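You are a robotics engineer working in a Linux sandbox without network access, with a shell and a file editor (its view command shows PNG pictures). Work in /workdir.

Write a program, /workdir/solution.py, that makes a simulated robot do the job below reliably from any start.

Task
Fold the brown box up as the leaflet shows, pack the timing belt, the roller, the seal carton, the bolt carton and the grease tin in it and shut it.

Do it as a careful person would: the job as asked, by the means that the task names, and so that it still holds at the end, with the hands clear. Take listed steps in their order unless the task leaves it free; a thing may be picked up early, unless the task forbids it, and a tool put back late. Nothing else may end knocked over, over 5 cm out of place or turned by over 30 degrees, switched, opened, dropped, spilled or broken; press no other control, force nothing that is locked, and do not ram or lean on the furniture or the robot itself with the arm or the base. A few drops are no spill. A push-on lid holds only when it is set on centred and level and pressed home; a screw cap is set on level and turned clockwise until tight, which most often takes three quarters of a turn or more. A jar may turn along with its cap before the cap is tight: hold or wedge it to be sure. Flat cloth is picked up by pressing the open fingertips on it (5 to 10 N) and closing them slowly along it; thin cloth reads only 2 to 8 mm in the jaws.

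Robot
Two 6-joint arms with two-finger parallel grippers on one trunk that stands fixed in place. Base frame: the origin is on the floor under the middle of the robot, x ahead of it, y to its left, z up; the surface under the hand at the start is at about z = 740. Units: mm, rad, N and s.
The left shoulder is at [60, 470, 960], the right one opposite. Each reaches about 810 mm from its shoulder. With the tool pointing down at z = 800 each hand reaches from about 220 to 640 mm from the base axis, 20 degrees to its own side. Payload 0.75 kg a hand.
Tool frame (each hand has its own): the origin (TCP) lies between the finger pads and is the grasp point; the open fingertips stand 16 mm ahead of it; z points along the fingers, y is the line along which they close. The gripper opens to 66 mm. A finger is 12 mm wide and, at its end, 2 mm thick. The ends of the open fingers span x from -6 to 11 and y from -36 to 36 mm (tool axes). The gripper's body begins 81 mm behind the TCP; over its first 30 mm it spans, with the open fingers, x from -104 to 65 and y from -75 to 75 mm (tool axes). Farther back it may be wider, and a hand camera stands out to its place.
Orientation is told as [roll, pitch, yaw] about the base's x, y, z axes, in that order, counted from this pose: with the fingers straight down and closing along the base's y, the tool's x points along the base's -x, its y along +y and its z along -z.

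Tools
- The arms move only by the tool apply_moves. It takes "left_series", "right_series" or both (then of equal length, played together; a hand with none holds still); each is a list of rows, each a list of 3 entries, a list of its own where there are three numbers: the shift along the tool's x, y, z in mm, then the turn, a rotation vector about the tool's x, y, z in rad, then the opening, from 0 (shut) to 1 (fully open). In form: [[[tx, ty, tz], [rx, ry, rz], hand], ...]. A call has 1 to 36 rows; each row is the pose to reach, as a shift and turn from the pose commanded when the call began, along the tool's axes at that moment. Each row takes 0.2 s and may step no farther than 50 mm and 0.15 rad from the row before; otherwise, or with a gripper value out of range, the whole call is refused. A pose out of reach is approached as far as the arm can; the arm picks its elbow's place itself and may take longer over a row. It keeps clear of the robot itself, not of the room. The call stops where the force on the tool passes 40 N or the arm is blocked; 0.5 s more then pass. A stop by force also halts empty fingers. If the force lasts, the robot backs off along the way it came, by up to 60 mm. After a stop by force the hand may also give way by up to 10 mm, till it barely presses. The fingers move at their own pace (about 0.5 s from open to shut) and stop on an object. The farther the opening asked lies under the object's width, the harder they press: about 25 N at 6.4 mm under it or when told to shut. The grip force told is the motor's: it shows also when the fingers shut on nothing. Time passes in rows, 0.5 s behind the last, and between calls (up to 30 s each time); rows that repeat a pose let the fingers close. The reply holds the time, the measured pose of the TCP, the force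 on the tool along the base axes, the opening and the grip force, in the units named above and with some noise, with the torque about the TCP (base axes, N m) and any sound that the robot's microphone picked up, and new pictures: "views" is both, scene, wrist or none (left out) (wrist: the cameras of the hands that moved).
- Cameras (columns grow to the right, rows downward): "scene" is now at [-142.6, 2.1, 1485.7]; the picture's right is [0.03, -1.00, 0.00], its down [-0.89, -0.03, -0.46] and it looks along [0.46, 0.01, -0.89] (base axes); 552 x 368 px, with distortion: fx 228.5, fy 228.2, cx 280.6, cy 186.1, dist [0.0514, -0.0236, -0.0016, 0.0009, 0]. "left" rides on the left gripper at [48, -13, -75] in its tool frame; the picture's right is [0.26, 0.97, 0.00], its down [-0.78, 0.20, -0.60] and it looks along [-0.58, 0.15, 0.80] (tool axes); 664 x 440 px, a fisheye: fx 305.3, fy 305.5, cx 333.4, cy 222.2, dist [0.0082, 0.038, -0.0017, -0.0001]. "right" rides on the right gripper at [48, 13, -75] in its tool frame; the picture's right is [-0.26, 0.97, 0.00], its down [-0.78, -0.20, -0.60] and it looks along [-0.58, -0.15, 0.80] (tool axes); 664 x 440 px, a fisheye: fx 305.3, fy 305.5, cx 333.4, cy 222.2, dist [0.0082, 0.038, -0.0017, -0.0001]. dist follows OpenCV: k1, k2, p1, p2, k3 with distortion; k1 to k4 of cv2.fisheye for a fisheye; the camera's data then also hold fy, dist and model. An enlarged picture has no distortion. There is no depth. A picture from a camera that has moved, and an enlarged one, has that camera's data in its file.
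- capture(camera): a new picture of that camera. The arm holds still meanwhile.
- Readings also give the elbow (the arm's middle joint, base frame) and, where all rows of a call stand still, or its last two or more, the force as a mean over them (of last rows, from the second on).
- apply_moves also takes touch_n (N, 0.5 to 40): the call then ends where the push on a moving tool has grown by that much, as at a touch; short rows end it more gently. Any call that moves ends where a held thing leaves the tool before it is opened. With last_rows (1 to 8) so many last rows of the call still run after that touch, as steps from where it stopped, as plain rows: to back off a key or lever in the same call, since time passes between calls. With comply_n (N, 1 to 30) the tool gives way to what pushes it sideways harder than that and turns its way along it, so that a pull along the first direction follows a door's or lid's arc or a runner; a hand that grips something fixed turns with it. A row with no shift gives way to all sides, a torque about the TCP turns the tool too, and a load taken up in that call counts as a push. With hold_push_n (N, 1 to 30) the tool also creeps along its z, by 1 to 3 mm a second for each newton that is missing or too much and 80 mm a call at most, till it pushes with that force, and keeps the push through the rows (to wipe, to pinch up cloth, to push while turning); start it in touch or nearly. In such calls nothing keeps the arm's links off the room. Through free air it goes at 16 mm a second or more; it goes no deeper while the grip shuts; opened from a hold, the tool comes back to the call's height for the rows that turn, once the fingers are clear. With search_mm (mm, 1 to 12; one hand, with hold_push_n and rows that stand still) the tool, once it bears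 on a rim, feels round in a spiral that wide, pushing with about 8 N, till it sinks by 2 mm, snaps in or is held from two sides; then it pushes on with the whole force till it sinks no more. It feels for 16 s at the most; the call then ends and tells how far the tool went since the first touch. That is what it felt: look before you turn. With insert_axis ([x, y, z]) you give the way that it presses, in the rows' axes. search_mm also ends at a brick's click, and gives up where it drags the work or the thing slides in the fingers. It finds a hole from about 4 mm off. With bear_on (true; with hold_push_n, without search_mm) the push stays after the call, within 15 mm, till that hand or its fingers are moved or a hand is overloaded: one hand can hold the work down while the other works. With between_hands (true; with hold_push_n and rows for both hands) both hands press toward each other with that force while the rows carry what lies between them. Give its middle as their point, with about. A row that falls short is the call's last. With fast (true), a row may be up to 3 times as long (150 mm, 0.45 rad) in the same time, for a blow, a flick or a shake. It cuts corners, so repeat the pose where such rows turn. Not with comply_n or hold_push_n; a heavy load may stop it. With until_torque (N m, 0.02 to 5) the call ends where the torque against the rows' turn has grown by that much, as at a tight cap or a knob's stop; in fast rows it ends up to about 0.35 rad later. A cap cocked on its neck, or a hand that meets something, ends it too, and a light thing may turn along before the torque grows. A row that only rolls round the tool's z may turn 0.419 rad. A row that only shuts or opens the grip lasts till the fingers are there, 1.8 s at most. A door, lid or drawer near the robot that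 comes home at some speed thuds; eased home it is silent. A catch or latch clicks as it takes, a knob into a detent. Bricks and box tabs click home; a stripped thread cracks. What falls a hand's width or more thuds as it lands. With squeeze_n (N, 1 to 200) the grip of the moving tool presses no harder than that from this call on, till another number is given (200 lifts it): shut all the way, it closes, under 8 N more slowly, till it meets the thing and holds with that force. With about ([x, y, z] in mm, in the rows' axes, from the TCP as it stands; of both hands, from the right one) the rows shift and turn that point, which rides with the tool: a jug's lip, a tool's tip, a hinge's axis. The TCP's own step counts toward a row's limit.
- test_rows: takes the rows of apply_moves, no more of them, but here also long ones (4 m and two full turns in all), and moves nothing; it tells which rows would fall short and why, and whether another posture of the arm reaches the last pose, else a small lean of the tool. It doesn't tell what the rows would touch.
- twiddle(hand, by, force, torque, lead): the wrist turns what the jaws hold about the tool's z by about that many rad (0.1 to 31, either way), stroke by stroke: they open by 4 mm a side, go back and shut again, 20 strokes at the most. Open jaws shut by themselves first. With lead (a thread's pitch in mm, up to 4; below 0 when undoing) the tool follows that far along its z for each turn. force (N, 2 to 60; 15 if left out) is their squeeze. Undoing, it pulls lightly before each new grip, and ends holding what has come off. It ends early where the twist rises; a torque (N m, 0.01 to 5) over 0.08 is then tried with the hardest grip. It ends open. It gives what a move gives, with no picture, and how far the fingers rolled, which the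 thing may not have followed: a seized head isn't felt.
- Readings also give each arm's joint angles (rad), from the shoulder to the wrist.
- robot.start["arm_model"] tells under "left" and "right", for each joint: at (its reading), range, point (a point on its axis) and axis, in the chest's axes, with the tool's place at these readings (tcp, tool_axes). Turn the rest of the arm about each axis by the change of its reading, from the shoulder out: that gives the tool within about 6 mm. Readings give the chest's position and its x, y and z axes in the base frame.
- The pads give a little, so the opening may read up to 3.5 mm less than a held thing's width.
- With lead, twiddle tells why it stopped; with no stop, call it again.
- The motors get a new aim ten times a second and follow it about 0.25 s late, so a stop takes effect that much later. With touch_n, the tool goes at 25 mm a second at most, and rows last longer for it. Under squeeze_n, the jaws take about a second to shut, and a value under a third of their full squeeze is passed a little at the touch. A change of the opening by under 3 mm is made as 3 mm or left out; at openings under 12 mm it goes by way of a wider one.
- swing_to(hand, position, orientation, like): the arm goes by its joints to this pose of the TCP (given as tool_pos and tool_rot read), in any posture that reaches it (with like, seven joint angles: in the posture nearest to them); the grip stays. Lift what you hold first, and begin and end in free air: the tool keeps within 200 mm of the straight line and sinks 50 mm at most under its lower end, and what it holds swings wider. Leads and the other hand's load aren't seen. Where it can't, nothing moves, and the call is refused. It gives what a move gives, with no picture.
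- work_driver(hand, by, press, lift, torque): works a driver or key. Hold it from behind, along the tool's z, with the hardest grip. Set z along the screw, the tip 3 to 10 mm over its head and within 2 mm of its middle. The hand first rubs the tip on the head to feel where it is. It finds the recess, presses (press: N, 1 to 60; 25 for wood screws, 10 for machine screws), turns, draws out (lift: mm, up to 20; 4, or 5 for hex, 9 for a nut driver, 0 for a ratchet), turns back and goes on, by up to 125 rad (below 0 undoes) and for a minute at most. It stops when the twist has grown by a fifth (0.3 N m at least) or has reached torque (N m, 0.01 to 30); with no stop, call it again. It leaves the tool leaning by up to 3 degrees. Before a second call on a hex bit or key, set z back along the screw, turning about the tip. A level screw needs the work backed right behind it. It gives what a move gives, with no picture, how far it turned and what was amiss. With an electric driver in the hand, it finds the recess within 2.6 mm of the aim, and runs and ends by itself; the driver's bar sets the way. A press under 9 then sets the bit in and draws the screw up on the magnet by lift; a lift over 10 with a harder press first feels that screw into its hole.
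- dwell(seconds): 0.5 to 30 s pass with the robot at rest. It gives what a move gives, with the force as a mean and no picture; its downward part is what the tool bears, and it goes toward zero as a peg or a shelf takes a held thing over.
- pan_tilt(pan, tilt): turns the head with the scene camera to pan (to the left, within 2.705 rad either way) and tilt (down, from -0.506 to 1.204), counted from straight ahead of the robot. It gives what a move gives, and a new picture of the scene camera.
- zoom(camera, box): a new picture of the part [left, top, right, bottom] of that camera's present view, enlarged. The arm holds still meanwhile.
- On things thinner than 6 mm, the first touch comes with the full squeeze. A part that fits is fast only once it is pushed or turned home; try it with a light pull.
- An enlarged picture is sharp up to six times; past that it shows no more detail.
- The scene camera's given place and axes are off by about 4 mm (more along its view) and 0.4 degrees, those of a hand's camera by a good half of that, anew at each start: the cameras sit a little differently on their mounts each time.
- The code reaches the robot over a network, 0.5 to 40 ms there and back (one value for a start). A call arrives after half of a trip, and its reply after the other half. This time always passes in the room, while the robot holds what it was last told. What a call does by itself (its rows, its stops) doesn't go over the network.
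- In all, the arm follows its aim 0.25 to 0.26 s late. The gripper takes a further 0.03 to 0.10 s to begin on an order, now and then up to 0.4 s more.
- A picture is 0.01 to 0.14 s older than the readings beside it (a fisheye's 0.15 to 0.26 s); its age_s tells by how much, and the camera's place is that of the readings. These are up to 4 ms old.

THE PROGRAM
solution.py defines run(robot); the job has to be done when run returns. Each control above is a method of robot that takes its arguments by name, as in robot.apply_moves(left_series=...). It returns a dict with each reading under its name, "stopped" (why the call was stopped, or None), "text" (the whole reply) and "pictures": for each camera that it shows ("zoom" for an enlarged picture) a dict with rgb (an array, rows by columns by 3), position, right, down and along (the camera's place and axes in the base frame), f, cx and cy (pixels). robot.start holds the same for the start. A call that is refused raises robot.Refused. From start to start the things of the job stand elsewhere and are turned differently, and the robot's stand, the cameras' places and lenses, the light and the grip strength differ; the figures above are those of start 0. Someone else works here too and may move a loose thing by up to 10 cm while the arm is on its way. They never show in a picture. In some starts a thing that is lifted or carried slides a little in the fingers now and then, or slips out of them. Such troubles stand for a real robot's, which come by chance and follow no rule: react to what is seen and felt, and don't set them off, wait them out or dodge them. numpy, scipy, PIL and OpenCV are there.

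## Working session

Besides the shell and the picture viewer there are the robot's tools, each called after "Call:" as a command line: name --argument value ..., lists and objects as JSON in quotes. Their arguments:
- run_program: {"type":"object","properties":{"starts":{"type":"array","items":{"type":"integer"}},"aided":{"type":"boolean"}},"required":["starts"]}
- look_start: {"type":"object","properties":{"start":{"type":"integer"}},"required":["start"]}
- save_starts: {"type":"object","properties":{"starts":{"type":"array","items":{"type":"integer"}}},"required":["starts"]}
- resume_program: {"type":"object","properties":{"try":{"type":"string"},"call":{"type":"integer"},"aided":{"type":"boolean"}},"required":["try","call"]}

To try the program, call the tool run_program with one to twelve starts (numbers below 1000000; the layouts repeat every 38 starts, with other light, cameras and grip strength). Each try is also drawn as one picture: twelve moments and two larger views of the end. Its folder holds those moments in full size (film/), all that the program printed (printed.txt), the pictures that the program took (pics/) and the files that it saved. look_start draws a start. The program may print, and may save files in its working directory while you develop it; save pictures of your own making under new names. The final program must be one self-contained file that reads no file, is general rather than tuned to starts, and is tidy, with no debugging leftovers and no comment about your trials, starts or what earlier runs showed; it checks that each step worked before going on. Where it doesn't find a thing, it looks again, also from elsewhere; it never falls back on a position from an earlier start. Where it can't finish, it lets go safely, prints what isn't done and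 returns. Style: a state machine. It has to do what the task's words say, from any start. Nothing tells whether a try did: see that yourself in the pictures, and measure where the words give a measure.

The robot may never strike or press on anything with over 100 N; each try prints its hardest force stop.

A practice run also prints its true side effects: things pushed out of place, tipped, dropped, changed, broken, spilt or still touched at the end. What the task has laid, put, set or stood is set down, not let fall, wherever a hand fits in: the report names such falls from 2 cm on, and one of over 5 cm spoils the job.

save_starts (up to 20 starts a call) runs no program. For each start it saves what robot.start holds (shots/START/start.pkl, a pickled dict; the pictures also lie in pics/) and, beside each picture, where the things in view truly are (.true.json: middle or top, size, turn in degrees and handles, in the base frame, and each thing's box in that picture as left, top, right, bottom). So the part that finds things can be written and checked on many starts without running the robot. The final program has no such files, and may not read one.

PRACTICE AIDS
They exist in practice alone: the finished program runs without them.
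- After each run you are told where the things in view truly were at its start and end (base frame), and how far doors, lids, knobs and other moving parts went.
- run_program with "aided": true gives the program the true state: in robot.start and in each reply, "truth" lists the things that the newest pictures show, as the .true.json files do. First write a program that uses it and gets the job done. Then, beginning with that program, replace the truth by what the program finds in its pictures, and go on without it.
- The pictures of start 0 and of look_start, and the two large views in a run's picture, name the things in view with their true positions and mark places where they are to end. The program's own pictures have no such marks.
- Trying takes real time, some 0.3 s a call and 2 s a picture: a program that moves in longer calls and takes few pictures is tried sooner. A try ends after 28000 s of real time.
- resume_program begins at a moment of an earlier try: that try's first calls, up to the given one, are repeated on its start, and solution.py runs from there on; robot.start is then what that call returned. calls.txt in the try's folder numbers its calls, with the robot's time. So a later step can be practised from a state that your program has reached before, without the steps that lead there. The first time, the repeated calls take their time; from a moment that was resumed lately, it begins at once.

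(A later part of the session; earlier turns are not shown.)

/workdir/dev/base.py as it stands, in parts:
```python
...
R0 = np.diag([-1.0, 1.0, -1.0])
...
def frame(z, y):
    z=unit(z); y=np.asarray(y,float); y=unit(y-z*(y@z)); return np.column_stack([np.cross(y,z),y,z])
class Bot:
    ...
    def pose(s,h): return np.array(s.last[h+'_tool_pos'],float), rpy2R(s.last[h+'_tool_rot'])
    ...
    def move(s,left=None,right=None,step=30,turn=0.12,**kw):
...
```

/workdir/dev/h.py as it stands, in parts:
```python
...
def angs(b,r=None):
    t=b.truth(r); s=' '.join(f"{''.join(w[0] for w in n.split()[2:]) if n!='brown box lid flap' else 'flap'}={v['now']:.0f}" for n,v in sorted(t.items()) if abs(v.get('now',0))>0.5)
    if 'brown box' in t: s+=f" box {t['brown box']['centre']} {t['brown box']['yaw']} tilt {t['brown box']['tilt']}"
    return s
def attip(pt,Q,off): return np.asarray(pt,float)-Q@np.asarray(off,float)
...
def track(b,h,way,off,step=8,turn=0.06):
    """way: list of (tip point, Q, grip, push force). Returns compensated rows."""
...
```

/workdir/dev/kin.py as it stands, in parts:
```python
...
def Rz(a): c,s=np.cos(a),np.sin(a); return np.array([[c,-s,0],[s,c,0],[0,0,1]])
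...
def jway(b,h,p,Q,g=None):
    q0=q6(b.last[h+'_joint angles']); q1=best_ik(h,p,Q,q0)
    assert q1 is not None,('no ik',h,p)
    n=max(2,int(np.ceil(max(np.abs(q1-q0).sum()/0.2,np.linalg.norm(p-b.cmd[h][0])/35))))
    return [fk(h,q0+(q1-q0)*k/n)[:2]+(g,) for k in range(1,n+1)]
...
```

View /workdir/pics/m.png

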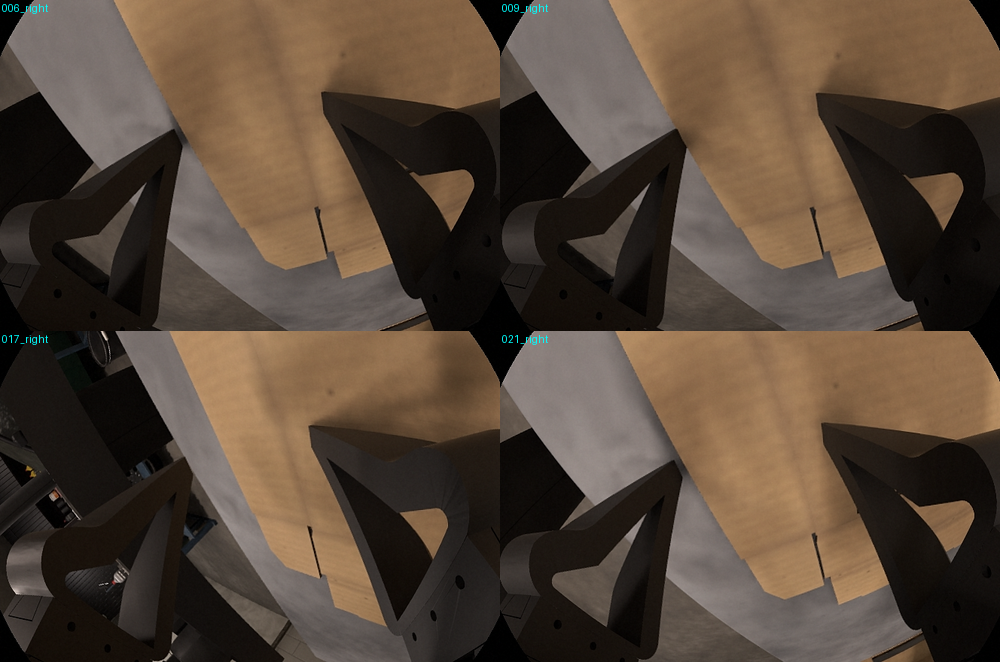

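```bash
cd /workdir; ls; ls dev; cat dev/base.py dev/h.py dev/e8.py; cat dev/last.sh
```

```text
dev
pics
runs
shots
solution.py
start0
a5.py
a6.py
base.py
e1.py
e2.py
e3.py
e4.py
e5.py
e6.py
e7.py
e8.py
h.py
kin.py
last.sh
lib0.py
mont.py
import numpy as np, pickle, time
from scipy.spatial.transform import Rotation as Rot
np.set_printoptions(precision=1, suppress=True, linewidth=200)
R0 = np.diag([-1.0, 1.0, -1.0])
def rpy2R(r): return Rot.from_euler('xyz', r).as_matrix() @ R0
def R2rpy(R): return Rot.from_matrix(R @ R0).as_euler('xyz')
def rv(v): return Rot.from_rotvec(v).as_matrix()
def logR(R): return Rot.from_matrix(R).as_rotvec()
def unit(v): v=np.asarray(v,float); return v/np.linalg.norm(v)
def frame(z, y):
    z=unit(z); y=np.asarray(y,float); y=unit(y-z*(y@z)); return np.column_stack([np.cross(y,z),y,z])
class Bot:
    def __init__(s, robot):
        s.r=robot; s.last=robot.start; s.cmd={}; s.log=[]; s.grip={}
        for h in ('left','right'):
            s.cmd[h]=s.pose(h); s.grip[h]=min(1.0,s.last[h+'_grip_width']/66.0)
    def pose(s,h): return np.array(s.last[h+'_tool_pos'],float), rpy2R(s.last[h+'_tool_rot'])
    def rows(s,h,way,step,turn):
        p0,Q0=s.cmd[h]; p,Q,g=p0,Q0,s.grip[h]; out=[]
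        for w in way:
            p1=np.asarray(w[0],float); Q1=w[1]; g1=w[2] if len(w)>2 and w[2] is not None else g
            d=logR(Q.T@Q1); n=max(1,int(np.ceil(max(np.linalg.norm(p1-p)/step,np.linalg.norm(d)/turn)+1e-6)))
            for k in range(1,n+1):
                out.append((p+(p1-p)*k/n,Q@rv(d*k/n),g1))
            p,Q,g=p1,Q1,g1
        return out
    def move(s,left=None,right=None,step=30,turn=0.12,**kw):
        seq={h:s.rows(h,w,step,turn) for h,w in (('left',left),('right',right)) if w is not None}
        n=max(len(v) for v in seq.values())
        for v in seq.values(): v+= [v[-1]]*(n-len(v))
        views=kw.pop('views',None)
        for i in range(0,n,36):
            a={}
            for h,v in seq.items():
                p0,Q0=s.cmd[h]
                a[h+'_series']=[[(Q0.T@(p-p0)).tolist(),logR(Q0.T@Q).tolist(),float(g)] for p,Q,g in v[i:i+36]]
                e=v[i:i+36][-1]; s.cmd[h]=(e[0],e[1]); s.grip[h]=e[2]
            if views and i+36>=n: a['views']=views
            s.last=s.r.apply_moves(**a,**kw)
            s.notes(); s.log.append((dict(s.cmd),{k:v for k,v in s.last.items() if k not in('pictures','text')}))
            if s.last['stopped'] or 'out of reach' in s.last['text']:
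                pass
                for h in seq: s.cmd[h]=s.pose(h)
                break
        return s.last
    def notes(s):
        for l in s.last['text'].split('\n'):
            if not l.startswith(('stops so far','clock','left_','right_','chest','head pan','left joints','right joints')): print('   NOTE',l)
    def show(s,h,tag=''):
        p,Q=s.pose(h); c,C=s.cmd[h]
        print(tag,h[0],'t',s.last['clock'],'p',p,'p-cmd',p-c,'rot-cmd',np.degrees(logR(Q@C.T)),'F',np.array(s.last[h+'_ft_force']),'w',s.last[h+'_grip_width'])
    def truth(s,r=None):
        return {t['name']:t for t in (r or s.last).get('truth',[])}
def boxframe(t):
    b=t['brown box']; return np.array([b['centre'][0],b['centre'][1],740.]),Rz(np.radians(b['yaw']))
def angs(b,r=None):
    t=b.truth(r); s=' '.join(f"{''.join(w[0] for w in n.split()[2:]) if n!='brown box lid flap' else 'flap'}={v['now']:.0f}" for n,v in sorted(t.items()) if abs(v.get('now',0))>0.5)
    if 'brown box' in t: s+=f" box {t['brown box']['centre']} {t['brown box']['yaw']} tilt {t['brown box']['tilt']}"
    return s
def attip(pt,Q,off): return np.asarray(pt,float)-Q@np.asarray(off,float)
def zoomat(b,pt,w=110):
    c=b.scene; q=np.asarray(pt)-c['position']; u=c['cx']+c['f']*(q@c['right'])/(q@c['along']); v=c['cy']+c['f']*(q@c['down'])/(q@c['along'])
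    return b.r.zoom(camera='scene',box=[u-w/2,v-w/3,u+w/2,v+w/3])
COMPL=np.array([15,3.3,3.8,11,4.5,80])*1e-3
LAGP=np.array([2,6,6,2,1,3])*1e-3; LAGM=np.array([-2,-19,-6,-2,-6,-2])*1e-3
def track(b,h,way,off,step=8,turn=0.06):
    """way: list of (tip point, Q, grip, push force). Returns compensated rows."""
    off=np.asarray(off,float); q=q6(b.last[h+'_joint angles']); p,Q=b.pose(h); t=p+Q@off
    if not hasattr(b,'lag'): b.lag={}; b.push={}
    lag=b.lag.get(h,(LAGP+LAGM)/2); f=b.push.get(h,np.zeros(3)); out=[]
    q=best_ik(h,p,Q,q)
    for t1,Q1,g,f1 in way:
        f1=np.asarray(f1,float); d=logR(Q.T@Q1); n=max(1,int(np.ceil(max(np.linalg.norm(t1-t)/step,np.linalg.norm(d)/turn,np.linalg.norm(f1-f)/4))))
        for k in range(1,n+1):
            Qk=Q@rv(d*k/n); tk=t+(t1-t)*k/n; fk_=f+(f1-f)*k/n
            qn=best_ik(h,tk-Qk@off,Qk,q); assert qn is not None,(h,tk)
            lag=np.clip(lag+(qn-q)*4,LAGM,LAGP); q=qn
            tau=jac(h,q).T@np.r_[fk_,np.cross(Qk@off/1000,fk_)]
            out.append(fk(h,q+lag+COMPL*tau)[:2]+(g,))
        t,Q,f=t1,Q1,f1
    b.lag[h]=lag; b.push[h]=f
    return out
def run(robot):
    b=Bot(robot); o,B=boxframe(b.truth()); b.scene=robot.start['pictures']['scene']
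    W=lambda *p:o+B@np.array(p,float); Z=np.zeros(3)
    F=(2.5,33,16)
    def sh(tag):
        p,Q=b.pose('right'); w=b.last['right_grip_width']
        print(tag,'in',(p+Q@[2.5,w/2,16]-o)@B,'out',(p+Q@[2.5,-w/2,16]-o)@B,'F',np.array(b.last['right_ft_force'])@B,'T',np.array(b.last['right_ft_torque'])@B*10,'w',w,b.last['right_grasp_force'],angs(b))
    def QR(tilt):
        t=np.radians(tilt); return frame(B@np.array([np.sin(t),0,-np.cos(t)]),B@[1,0,0])
    def mv(*w,kw={},**k): b.move(right=track(b,'right',w,F,**k),step=50,turn=0.15,**kw)
    Q=QR(2); Y=-30
    b.move(left=jway(b,'left',np.array([330,300,1000]),R0,1),right=jway(b,'right',attip(W(-87,Y,120),Q,F),Q,1),step=50,turn=0.15)
    mv((W(-87,Y,14),Q,1,Z),step=20); sh('above')
    mv((W(-87,Y,3.5),Q,1,[0,0,-4])); sh('down')
    mv((W(-87,Y,3.5),Q,1,[0,0,-20])); sh('press')
    robot.capture(camera='right')
    for w in (62,58):
        F=(2.5,w/2,16)
        mv((W(-87,Y,3.5),Q,w/66,[0,0,-20])); sh(w)
    robot.capture(camera='right')
    for t in (-2,-6,-12,-20,-30,-40):
        mv((W(-87,Y,3.5),QR(t),w/66,[0,0,-20]),turn=0.1); sh(t)
    robot.capture(camera='right')
    mv((W(-87,Y,3.5),QR(t),1,[0,0,-20])); sh('open')
    mv((W(-87,Y,3.5),QR(10),1,[0,0,-20])); sh('back')
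    robot.capture(camera='right')
    pickle.dump(b.log,open('log.pkl','wb'))
    print(' '*2000)
d=$(ls -d /workdir/runs/* | tail -1); echo $d; grep -v '^ *$' $d/printed.txt | cut -c1-${1:-200}
```

```bash
cd /workdir; cat dev/kin.py; ls runs; ls runs/016_start3 runs/016_start3/film; ls pics | head -50
```

```text
SIDE={'left':-1.0,'right':1.0}
SHOULDER={'left':np.array([60.,470.,960.]),'right':np.array([60.,-470.,960.])}
UPPER=np.hypot(59.55,300); BEND=np.arctan2(59.55,300); FORE=300.; HAND=200.
QLO=np.array([-3.054,-1.815,0.035,-3.054,-1.833,-3.054]); QHI=np.array([3.054,1.222,3.107,3.054,2.199,3.054])
def Rx(a): c,s=np.cos(a),np.sin(a); return np.array([[1,0,0],[0,c,-s],[0,s,c]])
def Ry(a): c,s=np.cos(a),np.sin(a); return np.array([[c,0,s],[0,1,0],[-s,0,c]])
def Rz(a): c,s=np.cos(a),np.sin(a); return np.array([[c,-s,0],[s,c,0],[0,0,1]])
def fk(h,q):
    s=SIDE[h]; A=Rz(s*q[0]); e=SHOULDER[h]+A@Ry(q[1]+BEND)[:,2]*UPPER
    B=A@Ry(q[1]+q[2]); w=e+B[:,2]*FORE
    Q=B@Rz(s*q[3])@Ry(q[4])@Rz(s*q[5])
    return w+Q[:,2]*HAND,Q,e,w
def ik(h,p,Q,flip=False):
    s=SIDE[h]; w=np.asarray(p)-Q[:,2]*HAND-SHOULDER[h]
    q0=s*np.arctan2(w[1],w[0]); r=np.hypot(w[0],w[1]); d=np.linalg.norm(w)
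    c=(d*d-UPPER**2-FORE**2)/(2*UPPER*FORE)
    if abs(c)>=1: return None
    e=np.arccos(c); q1=np.arctan2(r,w[2])-np.arctan2(FORE*np.sin(e),UPPER+FORE*c)-BEND; q2=e+BEND
    M=(Rz(s*q0)@Ry(q1+q2)).T@Q
    q4=np.arccos(np.clip(M[2,2],-1,1)); a=np.arctan2(M[1,2],M[0,2]); g=np.arctan2(M[2,1],-M[2,0])
    if flip: q4=-q4; a-=np.pi*np.sign(a); g-=np.pi*np.sign(g)
    return np.array([q0,q1,q2,s*a,q4,s*g])
def q7(q): return [float(v) for v in (q[0],q[1],0,q[2],q[3],q[4],q[5])]
def q6(q): return np.array([q[0],q[1],q[3],q[4],q[5],q[6]])
def best_ik(h,p,Q,near=None):
    c=[q for q in (ik(h,p,Q),ik(h,p,Q,True)) if q is not None and np.all(q>QLO+0.02) and np.all(q<QHI-0.02)]
    if not c: return None
    if near is None: return c[0]
    return min(c,key=lambda q:np.abs(q-near).sum())
def jway(b,h,p,Q,g=None):
    q0=q6(b.last[h+'_joint angles']); q1=best_ik(h,p,Q,q0)
    assert q1 is not None,('no ik',h,p)
    n=max(2,int(np.ceil(max(np.abs(q1-q0).sum()/0.2,np.linalg.norm(p-b.cmd[h][0])/35))))
    return [fk(h,q0+(q1-q0)*k/n)[:2]+(g,) for k in range(1,n+1)]
def jac(h,q):
    s=SIDE[h]; p,Q,e,w=fk(h,q); A=Rz(s*q[0]); B=A@Ry(q[1]+q[2])
    ax=[s*A[:,2],A[:,1],A[:,1],s*B[:,2],(B@Rz(s*q[3]))[:,1],s*Q[:,2]]; at=[SHOULDER[h],SHOULDER[h],e,w,w,w]
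    return np.array([np.r_[np.cross(a,p-o)/1000,a] for a,o in zip(ax,at)]).T
002_start0
003_start0
004_start0
006_start0
007_start3
008_start3
009_start3
010_start16
010_start3
011_start3
012_start3
013_start3
014_start3
015_start3
016_start3
runs/016_start3:
calls.txt
film
film.png
log.pkl
pics
printed.txt
solution.py

runs/016_start3/film:
00_0s.png
01_0s.png
02_6s.png
03_6s.png
04_6s.png
05_11s.png
06_11s.png
07_20s.png
08_20s.png
09_20s.png
10_20s.png
11_20s.png
all.png
leaf.png
m.png
```

View /workdir/runs/016_start3/film.png

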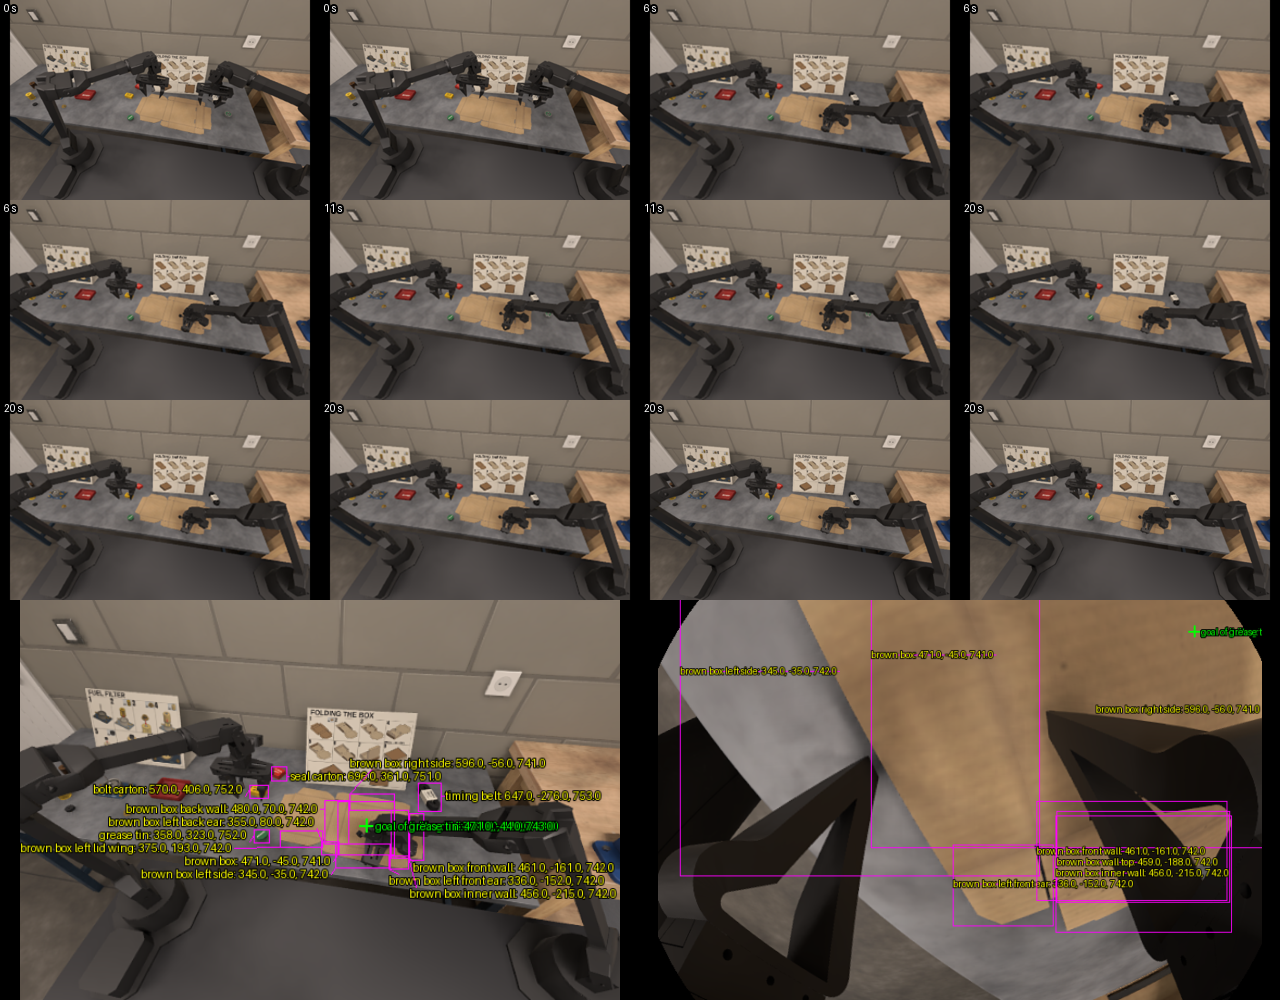

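View /workdir/pics/leaf.png

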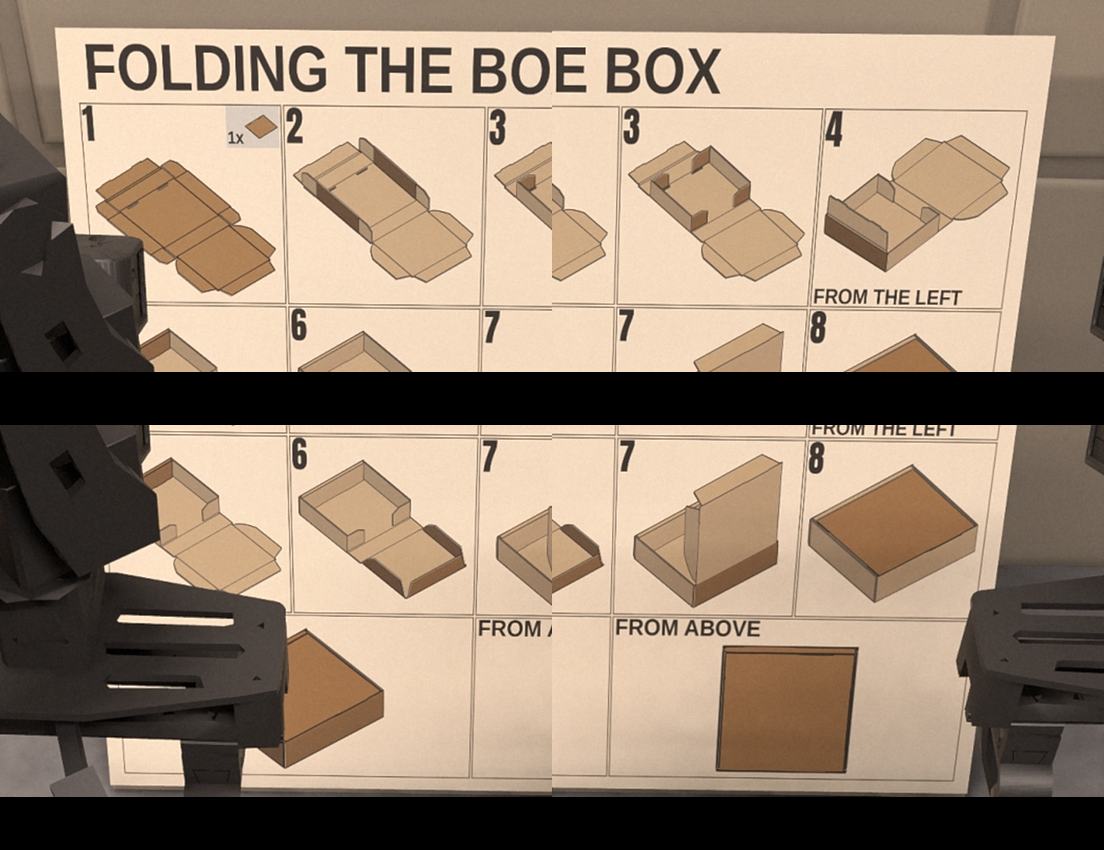

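```bash
cd /workdir; sh dev/last.sh 250; cat runs/016_start3/calls.txt; ls runs/016_start3/pics; cat shots/3/pics/*scene*.true.json 2>/dev/null | head -c 3000; ls shots/3 shots/3/pics
```

```text
/workdir/runs/016_start3
above in [-85.5 -28.6  15.8] out [-151.4  -28.7   13. ] F [0.7 0.7 1. ] T [-0.6  0.4 -0.4] w 66.0 0.1  box [471.0, -46.0, 741.0] -5.0 tilt 0
down in [-86.8 -30.6   3.5] out [-152.6  -30.3    1.1] F [-0.6  0.   9.3] T [-1.5 -2.7 -0.7] w 65.8 0.1  box [471.0, -46.0, 741.0] -5.0 tilt 0
press in [-86.6 -30.7   3.5] out [-152.5  -30.3    1. ] F [-1.3 -1.9 22.2] T [ 0.1 -8.9 -0.4] w 66.0 0.1  box [471.0, -46.0, 741.0] -5.0 tilt 0
62 in [-87.  -31.    3.4] out [-148.9  -30.9    1.2] F [-2.3 -4.8 21.1] T [ 0.2 -7.1 -0.4] w 61.9 0.1  box [471.0, -46.0, 741.0] -5.0 tilt 0
58 in [-87.  -31.    3.3] out [-148.2  -30.9    1.1] F [-4.6 -6.4 25.9] T [-2.7 -5.8 -1.2] w 61.2 7.0  box [471.0, -46.0, 741.0] -5.0 tilt 0
-2 in [-87.  -31.    3.2] out [-148.   -30.9    5.4] F [-3.5 -6.3 22.4] T [-0.6 -8.5 -1. ] w 61.1 6.6 ls=5 box [471.0, -46.0, 741.0] -5.0 tilt 0
-6 in [-87.2 -31.7   3.4] out [-144.4  -31.5    9.2] F [-3.2 -4.9 20.8] T [-0.1 -6.8 -0.3] w 57.5 0.1  box [471.0, -46.0, 741.0] -5.0 tilt 0
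-12 in [-87.6 -31.5   3.3] out [-143.4  -31.3   15. ] F [-3.8 -6.1 21.8] T [-0.2 -6.2 -0.5] w 57.0 0.0  box [471.0, -46.0, 741.0] -5.0 tilt 0
-20 in [-87.8 -32.    3.7] out [-140.8  -31.4   23. ] F [-4.1 -5.8 21.5] T [ 0.4 -5.6 -1. ] w 56.4 0.1  box [471.0, -46.0, 741.0] -5.0 tilt 0
-30 in [-87.3 -32.1   4.1] out [-135.4  -31.4   32. ] F [-4.2 -6.2 22.4] T [ 0.3 -4.3 -1.2] w 55.6 0.0  box [471.0, -45.0, 741.0] -5.0 tilt 0
-40 in [-87.  -32.1   4.4] out [-129.   -31.2   39.9] F [-4.8 -6.7 23. ] T [ 0.6 -3.  -0.9] w 55.0 0.0  box [471.0, -45.0, 741.0] -5.0 tilt 0
open in [-87.1 -31.6   4.5] out [-134.6  -30.7   45.3] F [ 0.4 -1.  19.2] T [-1.4 -0.9 -0.7] w 62.6 0.0  box [471.0, -45.0, 741.0] -5.0 tilt 0
back in [-86.9 -29.   11.7] out [-151.7  -29.6    0.5] F [-2.7 -3.9 27.4] T [-2.  10.6  1.4] w 65.8 0.0  box [471.0, -45.0, 741.0] -5.0 tilt 0
1 3.1 s apply_moves
2 4.9 s apply_moves
3 5.8 s apply_moves
4 7.1 s apply_moves
5 7.1 s capture
6 8.4 s apply_moves
7 9.6 s apply_moves
8 9.6 s capture
9 10.3 s apply_moves
10 11.1 s apply_moves
11 12.0 s apply_moves
12 12.9 s apply_moves
13 13.8 s apply_moves
14 14.7 s apply_moves
15 14.7 s capture
16 16.0 s apply_moves
17 19.5 s apply_moves
18 19.5 s capture
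000_left.json
000_left.png
000_right.json
000_right.png
000_scene.json
000_scene.png
006_right.json
006_right.png
009_right.json
009_right.png
017_right.json
017_right.png
021_right.json
021_right.png
{"time_s": 0.0, "things": [{"name": "brown box", "centre": [471.0, -46.0, 741.0], "size": [203.0, 183.0, 3.0], "yaw": -5.0, "tilt": 0, "foot_top_z": [740.0, 743.0], "box": [292, 185, 345, 234]}, {"name": "timing belt", "centre": [647.0, -276.0, 753.0], "size": [137.0, 43.0, 26.0], "yaw": -160.0, "tilt": 0, "foot_top_z": [740.0, 766.0], "box": [366, 173, 383, 193]}, {"name": "brown box inside", "top": [471.0, -44.0, 743.0], "size": [176.0, 146.0], "yaw": -5.0}, {"name": "roller", "centre": [495.0, -353.0, 753.0], "size": [50.0, 50.0, 27.0], "yaw": -121.0, "tilt": 0, "foot_top_z": [740.0, 767.0], "box": [392, 204, 409, 218]}, {"name": "seal carton", "centre": [696.0, 361.0, 751.0], "size": [50.0, 50.0, 22.0], "yaw": 65.0, "tilt": 0, "foot_top_z": [740.0, 762.0], "box": [229, 154, 238, 166]}, {"name": "bolt carton", "centre": [570.0, 406.0, 752.0], "size": [62.0, 36.0, 24.0], "yaw": -100.0, "tilt": 0, "foot_top_z": [740.0, 764.0], "box": [211, 170, 228, 182]}, {"name": "grease tin", "centre": [358.0, 323.0, 752.0], "size": [44.0, 44.0, 24.0], "yaw": 149.0, "tilt": 0, "foot_top_z": [740.0, 764.0], "box": [215, 211, 229, 223]}, {"name": "brown box left front ear", "centre": [336.0, -152.0, 741.0], "handles": [[344.0, -176.0, 741.0]], "moves": "turns", "axis": [-1.0, 0.08, 0.0], "pivot": [337.0, -123.0, 741.0], "now": -0.0, "shut_open": [90.0, 0.0], "box": [339, 235, 357, 247]}, {"name": "brown box left side", "centre": [346.0, -35.0, 741.0], "moves": "turns", "axis": [0.08, 1.0, 0.0], "pivot": [370.0, -37.0, 741.0], "now": 0.0, "shut_open": [90.0, 0.0], "box": [290, 224, 340, 246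]}, {"name": "brown box left back ear", "centre": [355.0, 80.0, 741.0], "handles": [[367.0, 99.0, 741.0]], "moves": "turns", "axis": [1.0, -0.08, 0.0], "pivot": [352.0, 53.0, 741.0], "now": 0.0, "shut_open": [90.0, 0.0], "box": [277, 222, 293, 234]}, {"name": "brown box left lid wing", "centre": [375.0, 193.0, 741.0], "handles": [[362.0, 205.0, 741.0]], "moves": "turns", "axis": [0.08, 1.0, 0.0], "pivot": [393.0, 188.0, 741.0], "now": 0.0, "shut_open": [90.0, 0.0], "box": [239, 212, 278, 227]}, {"name": "brown box front wall", "centre": [461.0, -161.0, 741.0], "moves": "turns", "axis": [-1.0, 0.08, 0.0], "pivot": [463.0, -137.0, 741.0], "now": -0.0, "shut_open": [90.0, 0.0], "box": [341, 193, 357, 237]}, {"name": "brown box wall top", "centre": [459.0, -188.0, 741.0], "moves": "turns", "axis": [-1.0, 0.08, 0.0], "pivot": [459.0, -185.0, 741.0], "now": -0.0, "shut_open": [90.0, 0.0], "box": [355, 196, 358, 237]}, {"name": "brown box inner wall", "centre": [456.0, -215.0, 741.0], "handles": [[455.0, -231.0, 741.0]], "moves": "turns", "axis": [-1.0, 0.08, 0.0], "pivot": [458.0, -191.0, 741.0], "now": 0.0, "shut_open": [90.0, 0.0], "box": [356, 196, 371, 239]}, {"name": "brown box back wall", "centre": [480.0, 70.0, 741.0], "moves": "turns", "axis": [1.0, -0.08, 0.0], "pivot": [478.0, 46.0, 741.0], "now": -0.0, "shut_open": [90.0, 0.0], "box": [280, 184, 302, 224]}, {"name": "browshots/3:
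pics
start.pkl

shots/3/pics:
000_left.json
000_left.png
000_left.true.json
000_right.json
000_right.png
000_right.true.json
000_scene.json
000_scene.png
000_scene.true.json
```

```bash
cd /workdir; cat > dev/e9.py <<'EOF'
def run(robot):
    b=Bot(robot); o,B=np.array([471.,-46,740]),Rz(np.radians(-5))
    W=lambda *p:o+B@np.array(p,float); Z=np.zeros(3)
    F=(2.5,33,16)
    def sh(tag):
        p,Q=b.pose('right'); w=b.last['right_grip_width']
        print(tag,'in',(p+Q@[2.5,w/2,16]-o)@B,'out',(p+Q@[2.5,-w/2,16]-o)@B,'F',np.array(b.last['right_ft_force'])@B,'w',w,b.last['right_grasp_force'],angs(b))
    def QR(tilt):
        t=np.radians(tilt); return frame(B@np.array([np.sin(t),0,-np.cos(t)]),B@[1,0,0])
    def mv(*w,kw={},**k): b.move(right=track(b,'right',w,F,**k),step=50,turn=0.15,**kw)
    Q=QR(2); Y=-30
    b.move(left=jway(b,'left',np.array([330,300,1000]),R0,1),right=jway(b,'right',attip(W(-87,Y,120),Q,F),Q,1),step=50,turn=0.15)
    mv((W(-87,Y,14),Q,1,Z),step=20); sh('above')
    mv((W(-87,Y,3.5),Q,1,[0,0,-4])); sh('down')
    mv((W(-87,Y,3.5),Q,1,[0,0,-15])); sh('press')
    F=(2.5,31,16); g=0.5
    mv((W(-87,Y,3.5),Q,g,[0,0,-15])); sh('shut')
    for t in (-2,-6,-12,-20,-30,-40):
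        F=(2.5,b.last['right_grip_width']/2,16)
        mv((W(-87,Y,3.5),QR(t),g,[0,0,-15]),turn=0.1); sh(t)
        if b.last['right_grip_width']<40: break
    robot.capture(camera='right')
    print(' '*2000)
EOF
cat dev/base.py dev/kin.py dev/h.py dev/e9.py > solution.py
```

```text
(no output)
```

Call:
run_program --starts '[3]' --aided true

```text
start 3: the program ran to its end; ended at 9 s after 7 calls; force stops 0; side effects: kit box left side is still touched; picture: runs/017_start3/film.png
truly, at the start (base frame, mm): brown box middle [471.0, -46.0, 741.0], turned -5.0 degrees; timing belt middle [647.0, -276.0, 753.0], turned -160.0 degrees; brown box inside top [471.0, -44.0, 743.0], turned -5.0 degrees; roller middle [495.0, -353.0, 753.0], turned -121.0 degrees; seal carton middle [696.0, 361.0, 751.0], turned 65.0 degrees; bolt carton middle [570.0, 406.0, 752.0], turned -100.0 degrees; grease tin middle [358.0, 323.0, 752.0], turned 149.0 degrees; brown box left front ear middle [336.0, -152.0, 741.0], turned to -0.0 degrees (shut 90.0, open 0.0); brown box left side middle [346.0, -35.0, 741.0], turned to 0.0 degrees (shut 90.0, open 0.0); brown box left back ear middle [355.0, 80.0, 741.0], turned to 0.0 degrees (shut 90.0, open 0.0); brown box left lid wing middle [375.0, 193.0, 741.0], turned to 0.0 degrees (shut 90.0, open 0.0); brown box front wall middle [461.0, -161.0, 741.0], turned to -0.0 degrees (shut 90.0, open 0.0); brown box wall top middle [459.0, -188.0, 741.0], turned to -0.0 degrees (shut 90.0, open 0.0); brown box inner wall middle [456.0, -215.0, 741.0], turned to 0.0 degrees (shut 90.0, open 0.0); brown box back wall middle [480.0, 70.0, 741.0], turned to -0.0 degrees (shut 90.0, open 0.0); brown box lid middle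 [490.0, 180.0, 741.0], turned to 0.0 degrees (shut 90.0, open 0.0)
truly, at the end (base frame, mm): brown box middle [482.0, -44.0, 742.0], turned -5.0 degrees; timing belt middle [647.0, -276.0, 753.0], turned -160.0 degrees; brown box inside top [482.0, -43.0, 743.0], turned -5.0 degrees; roller middle [495.0, -353.0, 753.0], turned -121.0 degrees; seal carton middle [696.0, 361.0, 751.0], turned 65.0 degrees; bolt carton middle [570.0, 406.0, 752.0], turned -100.0 degrees; grease tin middle [358.0, 323.0, 752.0], turned 149.0 degrees; brown box left side middle [357.0, -33.0, 743.0], turned to 2.7 degrees (shut 90.0, open 0.0); brown box left front ear middle [347.0, -150.0, 743.0], turned to 0.7 degrees (shut 90.0, open 0.0); brown box left back ear middle [368.0, 82.0, 743.0], turned to 0.8 degrees (shut 90.0, open 0.0); brown box front wall middle [472.0, -160.0, 742.0], turned to 0.6 degrees (shut 90.0, open 0.0); brown box wall top middle [469.0, -187.0, 742.0], turned to -0.1 degrees (shut 90.0, open 0.0); brown box inner wall middle [467.0, -214.0, 742.0], turned to -0.1 degrees (shut 90.0, open 0.0); brown box back wall middle [493.0, 71.0, 742.0], turned to 0.1 degrees (shut 90.0, open 0.0); brown box right side middle [607.0, -56.0, 742.0], turned to -0.0 degrees (shut 90.0, open 0.0); brown box left lid wing middle [388.0, 194.0, 741.0], turned to 0.0 degrees (shut 90.0, open 0.0)
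truly, parts that move: brown box left front ear turns from 90 (shut) to 0 (open) degrees: -0 at the start, -0 to 0.7 on the way, 0.7 at the end; brown box left side turns from 90 (shut) to 0 (open) degrees: 0 at the start, 0 to 2.7 on the way, 2.7 at the end; brown box left back ear turns from 90 (shut) to 0 (open) degrees: 0 at the start, 0 to 0.8 on the way, 0.8 at the end; brown box left lid wing turns from 90 (shut) to 0 (open) degrees: 0 at the start, 0 to 0 on the way, 0 at the end; brown box front wall turns from 90 (shut) to 0 (open) degrees: -0 at the start, -0 to 0.6 on the way, 0.6 at the end; brown box wall top turns from 90 (shut) to 0 (open) degrees: -0 at the start, -0.1 to -0 on the way, -0.1 at the end; brown box inner wall turns from 90 (shut) to 0 (open) degrees: 0 at the start, -0.1 to 0 on the way, -0.1 at the end; brown box back wall turns from 90 (shut) to 0 (open) degrees: -0 at the start, -0 to 0.1 on the way, 0.1 at the end
[-152.6  -30.3    1.1] F [-0.6  0.   9.3] w 65.8 0.1  box [471.0, -46.0, 741.0] -5.0 tilt 0
press in [-86.7 -30.8   3.5] out [-152.7  -30.5    1.1] F [-1.4 -2.2 19.2] w 66.0 0.0  box [471.0, -46.0, 741.0] -5.0 tilt 0
shut in [-103.   -29.5    3.2] out [-141.2  -30.2    2. ] F [-4.  -4.2 21.1] w 38.2 11.1 lbe=1 lfe=1 box [477.0, -46.0, 742.0] -5.0 tilt 0
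-2 in [-99.1 -26.8   3.6] out [-136.4  -27.1    5. ] F [-7.8 -7.6 21.6] w 37.3 9.2 fw=1 lbe=1 lfe=1 ls=3 box [482.0, -44.0, 742.0] -5.0 tilt 0
```

```bash
cd /workdir; sh dev/last.sh 250
```

```text
/workdir/runs/017_start3
above in [-85.5 -28.6  15.8] out [-151.4  -28.7   13. ] F [0.7 0.7 1. ] w 66.0 0.1  box [471.0, -46.0, 741.0] -5.0 tilt 0
down in [-86.8 -30.6   3.5] out [-152.6  -30.3    1.1] F [-0.6  0.   9.3] w 65.8 0.1  box [471.0, -46.0, 741.0] -5.0 tilt 0
press in [-86.7 -30.8   3.5] out [-152.7  -30.5    1.1] F [-1.4 -2.2 19.2] w 66.0 0.0  box [471.0, -46.0, 741.0] -5.0 tilt 0
shut in [-103.   -29.5    3.2] out [-141.2  -30.2    2. ] F [-4.  -4.2 21.1] w 38.2 11.1 lbe=1 lfe=1 box [477.0, -46.0, 742.0] -5.0 tilt 0
-2 in [-99.1 -26.8   3.6] out [-136.4  -27.1    5. ] F [-7.8 -7.6 21.6] w 37.3 9.2 fw=1 lbe=1 lfe=1 ls=3 box [482.0, -44.0, 742.0] -5.0 tilt 0
```

```bash
cd /workdir; cat > dev/e10.py <<'EOF'
def run(robot):
    b=Bot(robot); o,B=np.array([471.,-46,740]),Rz(np.radians(-5))
    W=lambda *p:o+B@np.array(p,float); Z=np.zeros(3)
    F={'right':(2.5,33,16),'left':(2.5,33,16)}
    def sh(tag,h='right'):
        p,Q=b.pose(h); w=b.last[h+'_grip_width']
        print(tag,h[0],'+y',(p+Q@[2.5,w/2,16]-o)@B,'-y',(p+Q@[2.5,-w/2,16]-o)@B,'F',np.array(b.last[h+'_ft_force'])@B,'w',w,b.last[h+'_grasp_force'],angs(b))
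    def QR(tilt,s=1):
        t=np.radians(tilt); return frame(B@np.array([np.sin(t),0,-np.cos(t)]),B@[s,0,0])
    def mv(h,*w,kw={},**k): b.move(**{h:track(b,h,w,F[h],**k)},step=50,turn=0.15,**kw)
    Q=QR(2); Y=-70; YL=80; QL=QR(35,-1)
    print(Q,QL)
    b.move(left=jway(b,'left',attip(W(-165,YL,120),QL,F['left']),QL,1),right=jway(b,'right',attip(W(-87,Y,120),Q,F['right']),Q,1),step=50,turn=0.15)
    mv('left',(W(-158,YL,14),QL,1,Z),step=20); sh('above','left')
    mv('left',(W(-156,YL,1.2),QL,1,[0,0,-2])); sh('down','left')
    mv('right',(W(-87,Y,14),Q,1,Z),step=20); sh('above')
    mv('right',(W(-87,Y,3.5),Q,1,[0,0,-20])); sh('press')
    F['right']=(2.5,29,16); g=58/66
    mv('right',(W(-87,Y,3.5),Q,g,[0,0,-20])); sh('shut')
    mv('right',(W(-87,Y,3.5),QR(-1.5),g,[0,0,-20])); sh('roll')
    mv('left',(W(-140,YL,1.5),QL,1,[0,0,0])); sh('in','left')
    robot.capture(camera='left')
    mv('right',(W(-87,Y,3.5),QR(-1.5),1,[0,0,-10])); sh('open')
    mv('right',(W(-87,Y,60),QR(-1.5),1,Z)); sh('up')
    pickle.dump(b.log,open('log.pkl','wb'))
    print(' '*2000)
EOF
cat dev/base.py dev/kin.py dev/h.py dev/e10.py > solution.py
```

```text
(no output)
```

Call:
run_program --starts '[3]' --aided true

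```text
start 3: the program ran to its end; ended at 18 s after 11 calls; force stops 0; side effects: none; picture: runs/018_start3/film.png
truly, at the start (base frame, mm): brown box middle [471.0, -46.0, 741.0], turned -5.0 degrees; timing belt middle [647.0, -276.0, 753.0], turned -160.0 degrees; brown box inside top [471.0, -44.0, 743.0], turned -5.0 degrees; roller middle [495.0, -353.0, 753.0], turned -121.0 degrees; seal carton middle [696.0, 361.0, 751.0], turned 65.0 degrees; bolt carton middle [570.0, 406.0, 752.0], turned -100.0 degrees; grease tin middle [358.0, 323.0, 752.0], turned 149.0 degrees; brown box left front ear middle [336.0, -152.0, 741.0], turned to -0.0 degrees (shut 90.0, open 0.0); brown box left side middle [346.0, -35.0, 741.0], turned to 0.0 degrees (shut 90.0, open 0.0); brown box left back ear middle [355.0, 80.0, 741.0], turned to 0.0 degrees (shut 90.0, open 0.0); brown box left lid wing middle [375.0, 193.0, 741.0], turned to 0.0 degrees (shut 90.0, open 0.0); brown box front wall middle [461.0, -161.0, 741.0], turned to -0.0 degrees (shut 90.0, open 0.0); brown box wall top middle [459.0, -188.0, 741.0], turned to -0.0 degrees (shut 90.0, open 0.0); brown box inner wall middle [456.0, -215.0, 741.0], turned to 0.0 degrees (shut 90.0, open 0.0); brown box back wall middle [480.0, 70.0, 741.0], turned to -0.0 degrees (shut 90.0, open 0.0); brown box lid middle [490.0, 180.0, 741.0], turned to 0.0 degrees (shut 90.0, open 0.0)
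truly, at the end (base frame, mm): brown box middle [474.0, -43.0, 742.0], turned -5.0 degrees; timing belt middle [647.0, -276.0, 753.0], turned -160.0 degrees; brown box inside top [474.0, -41.0, 743.0], turned -5.0 degrees; roller middle [495.0, -353.0, 753.0], turned -121.0 degrees; seal carton middle [696.0, 361.0, 751.0], turned 65.0 degrees; bolt carton middle [570.0, 406.0, 752.0], turned -100.0 degrees; grease tin middle [358.0, 323.0, 752.0], turned 149.0 degrees; brown box left front ear middle [340.0, -150.0, 742.0], turned to 0.0 degrees (shut 90.0, open 0.0); brown box left side middle [349.0, -33.0, 742.0], turned to 0.8 degrees (shut 90.0, open 0.0); brown box left back ear middle [358.0, 82.0, 742.0], turned to -0.0 degrees (shut 90.0, open 0.0); brown box front wall middle [465.0, -158.0, 742.0], turned to 0.0 degrees (shut 90.0, open 0.0); brown box wall top middle [463.0, -186.0, 742.0], turned to -0.0 degrees (shut 90.0, open 0.0); brown box inner wall middle [461.0, -212.0, 742.0], turned to -0.0 degrees (shut 90.0, open 0.0); brown box back wall middle [483.0, 72.0, 742.0], turned to -0.0 degrees (shut 90.0, open 0.0); brown box left lid wing middle [377.0, 195.0, 742.0], turned to 0.0 degrees (shut 90.0, open 0.0); brown box lid middle [492.0, 183.0, 741.0], turned to 0.0 degrees (shut 90.0, open 0.0)
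truly, parts that move: brown box left front ear turns from 90 (shut) to 0 (open) degrees: -0 at the start, -0 to -0 on the way, 0 at the end; brown box left side turns from 90 (shut) to 0 (open) degrees: 0 at the start, 0 to 0.8 on the way, 0.8 at the end; brown box left back ear turns from 90 (shut) to 0 (open) degrees: 0 at the start, 0 to 0 on the way, -0 at the end; brown box left lid wing turns from 90 (shut) to 0 (open) degrees: 0 at the start, 0 to 0 on the way, 0 at the end; brown box front wall turns from 90 (shut) to 0 (open) degrees: -0 at the start, -0 to -0 on the way, 0 at the end; brown box wall top turns from 90 (shut) to 0 (open) degrees: -0 at the start, -0 to -0 on the way, -0 at the end; brown box inner wall turns from 90 (shut) to 0 (open) degrees: 0 at the start, 0 to 0 on the way, -0 at the end; brown box back wall turns from 90 (shut) to 0 (open) degrees: -0 at the start, -0 to -0 on the way, -0 at the end
d as far as the arm can: row 2 (row 2: joint 6 at its end (1 is at the shoulder); short by 9.0 mm and 0.035 rad)
in l +y [-158.7   53.    78.5] -y [-108.7   38.7  119.1] F [-1.8  3.3  1.5] w 66.0 0.1 ls=1 box [471.0, -45.0, 741.0] -5.0 tilt 0
open r +y [-86.  -71.    3.6] -y [-151.6  -71.2    5.8] F [-2.  -1.8  0.8] w 65.6 0.0 ls=1 box [474.0, -43.0, 741.0] -5.0 tilt 0
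up r +y [-81.5 -68.4  67.3] -y [-147.3  -68.2   68.7] F [ 0.5  0.4 -1.2] w 65.8 0.1 ls=1 box [474.0, -43.0, 742.0] -5.0 tilt 0
```

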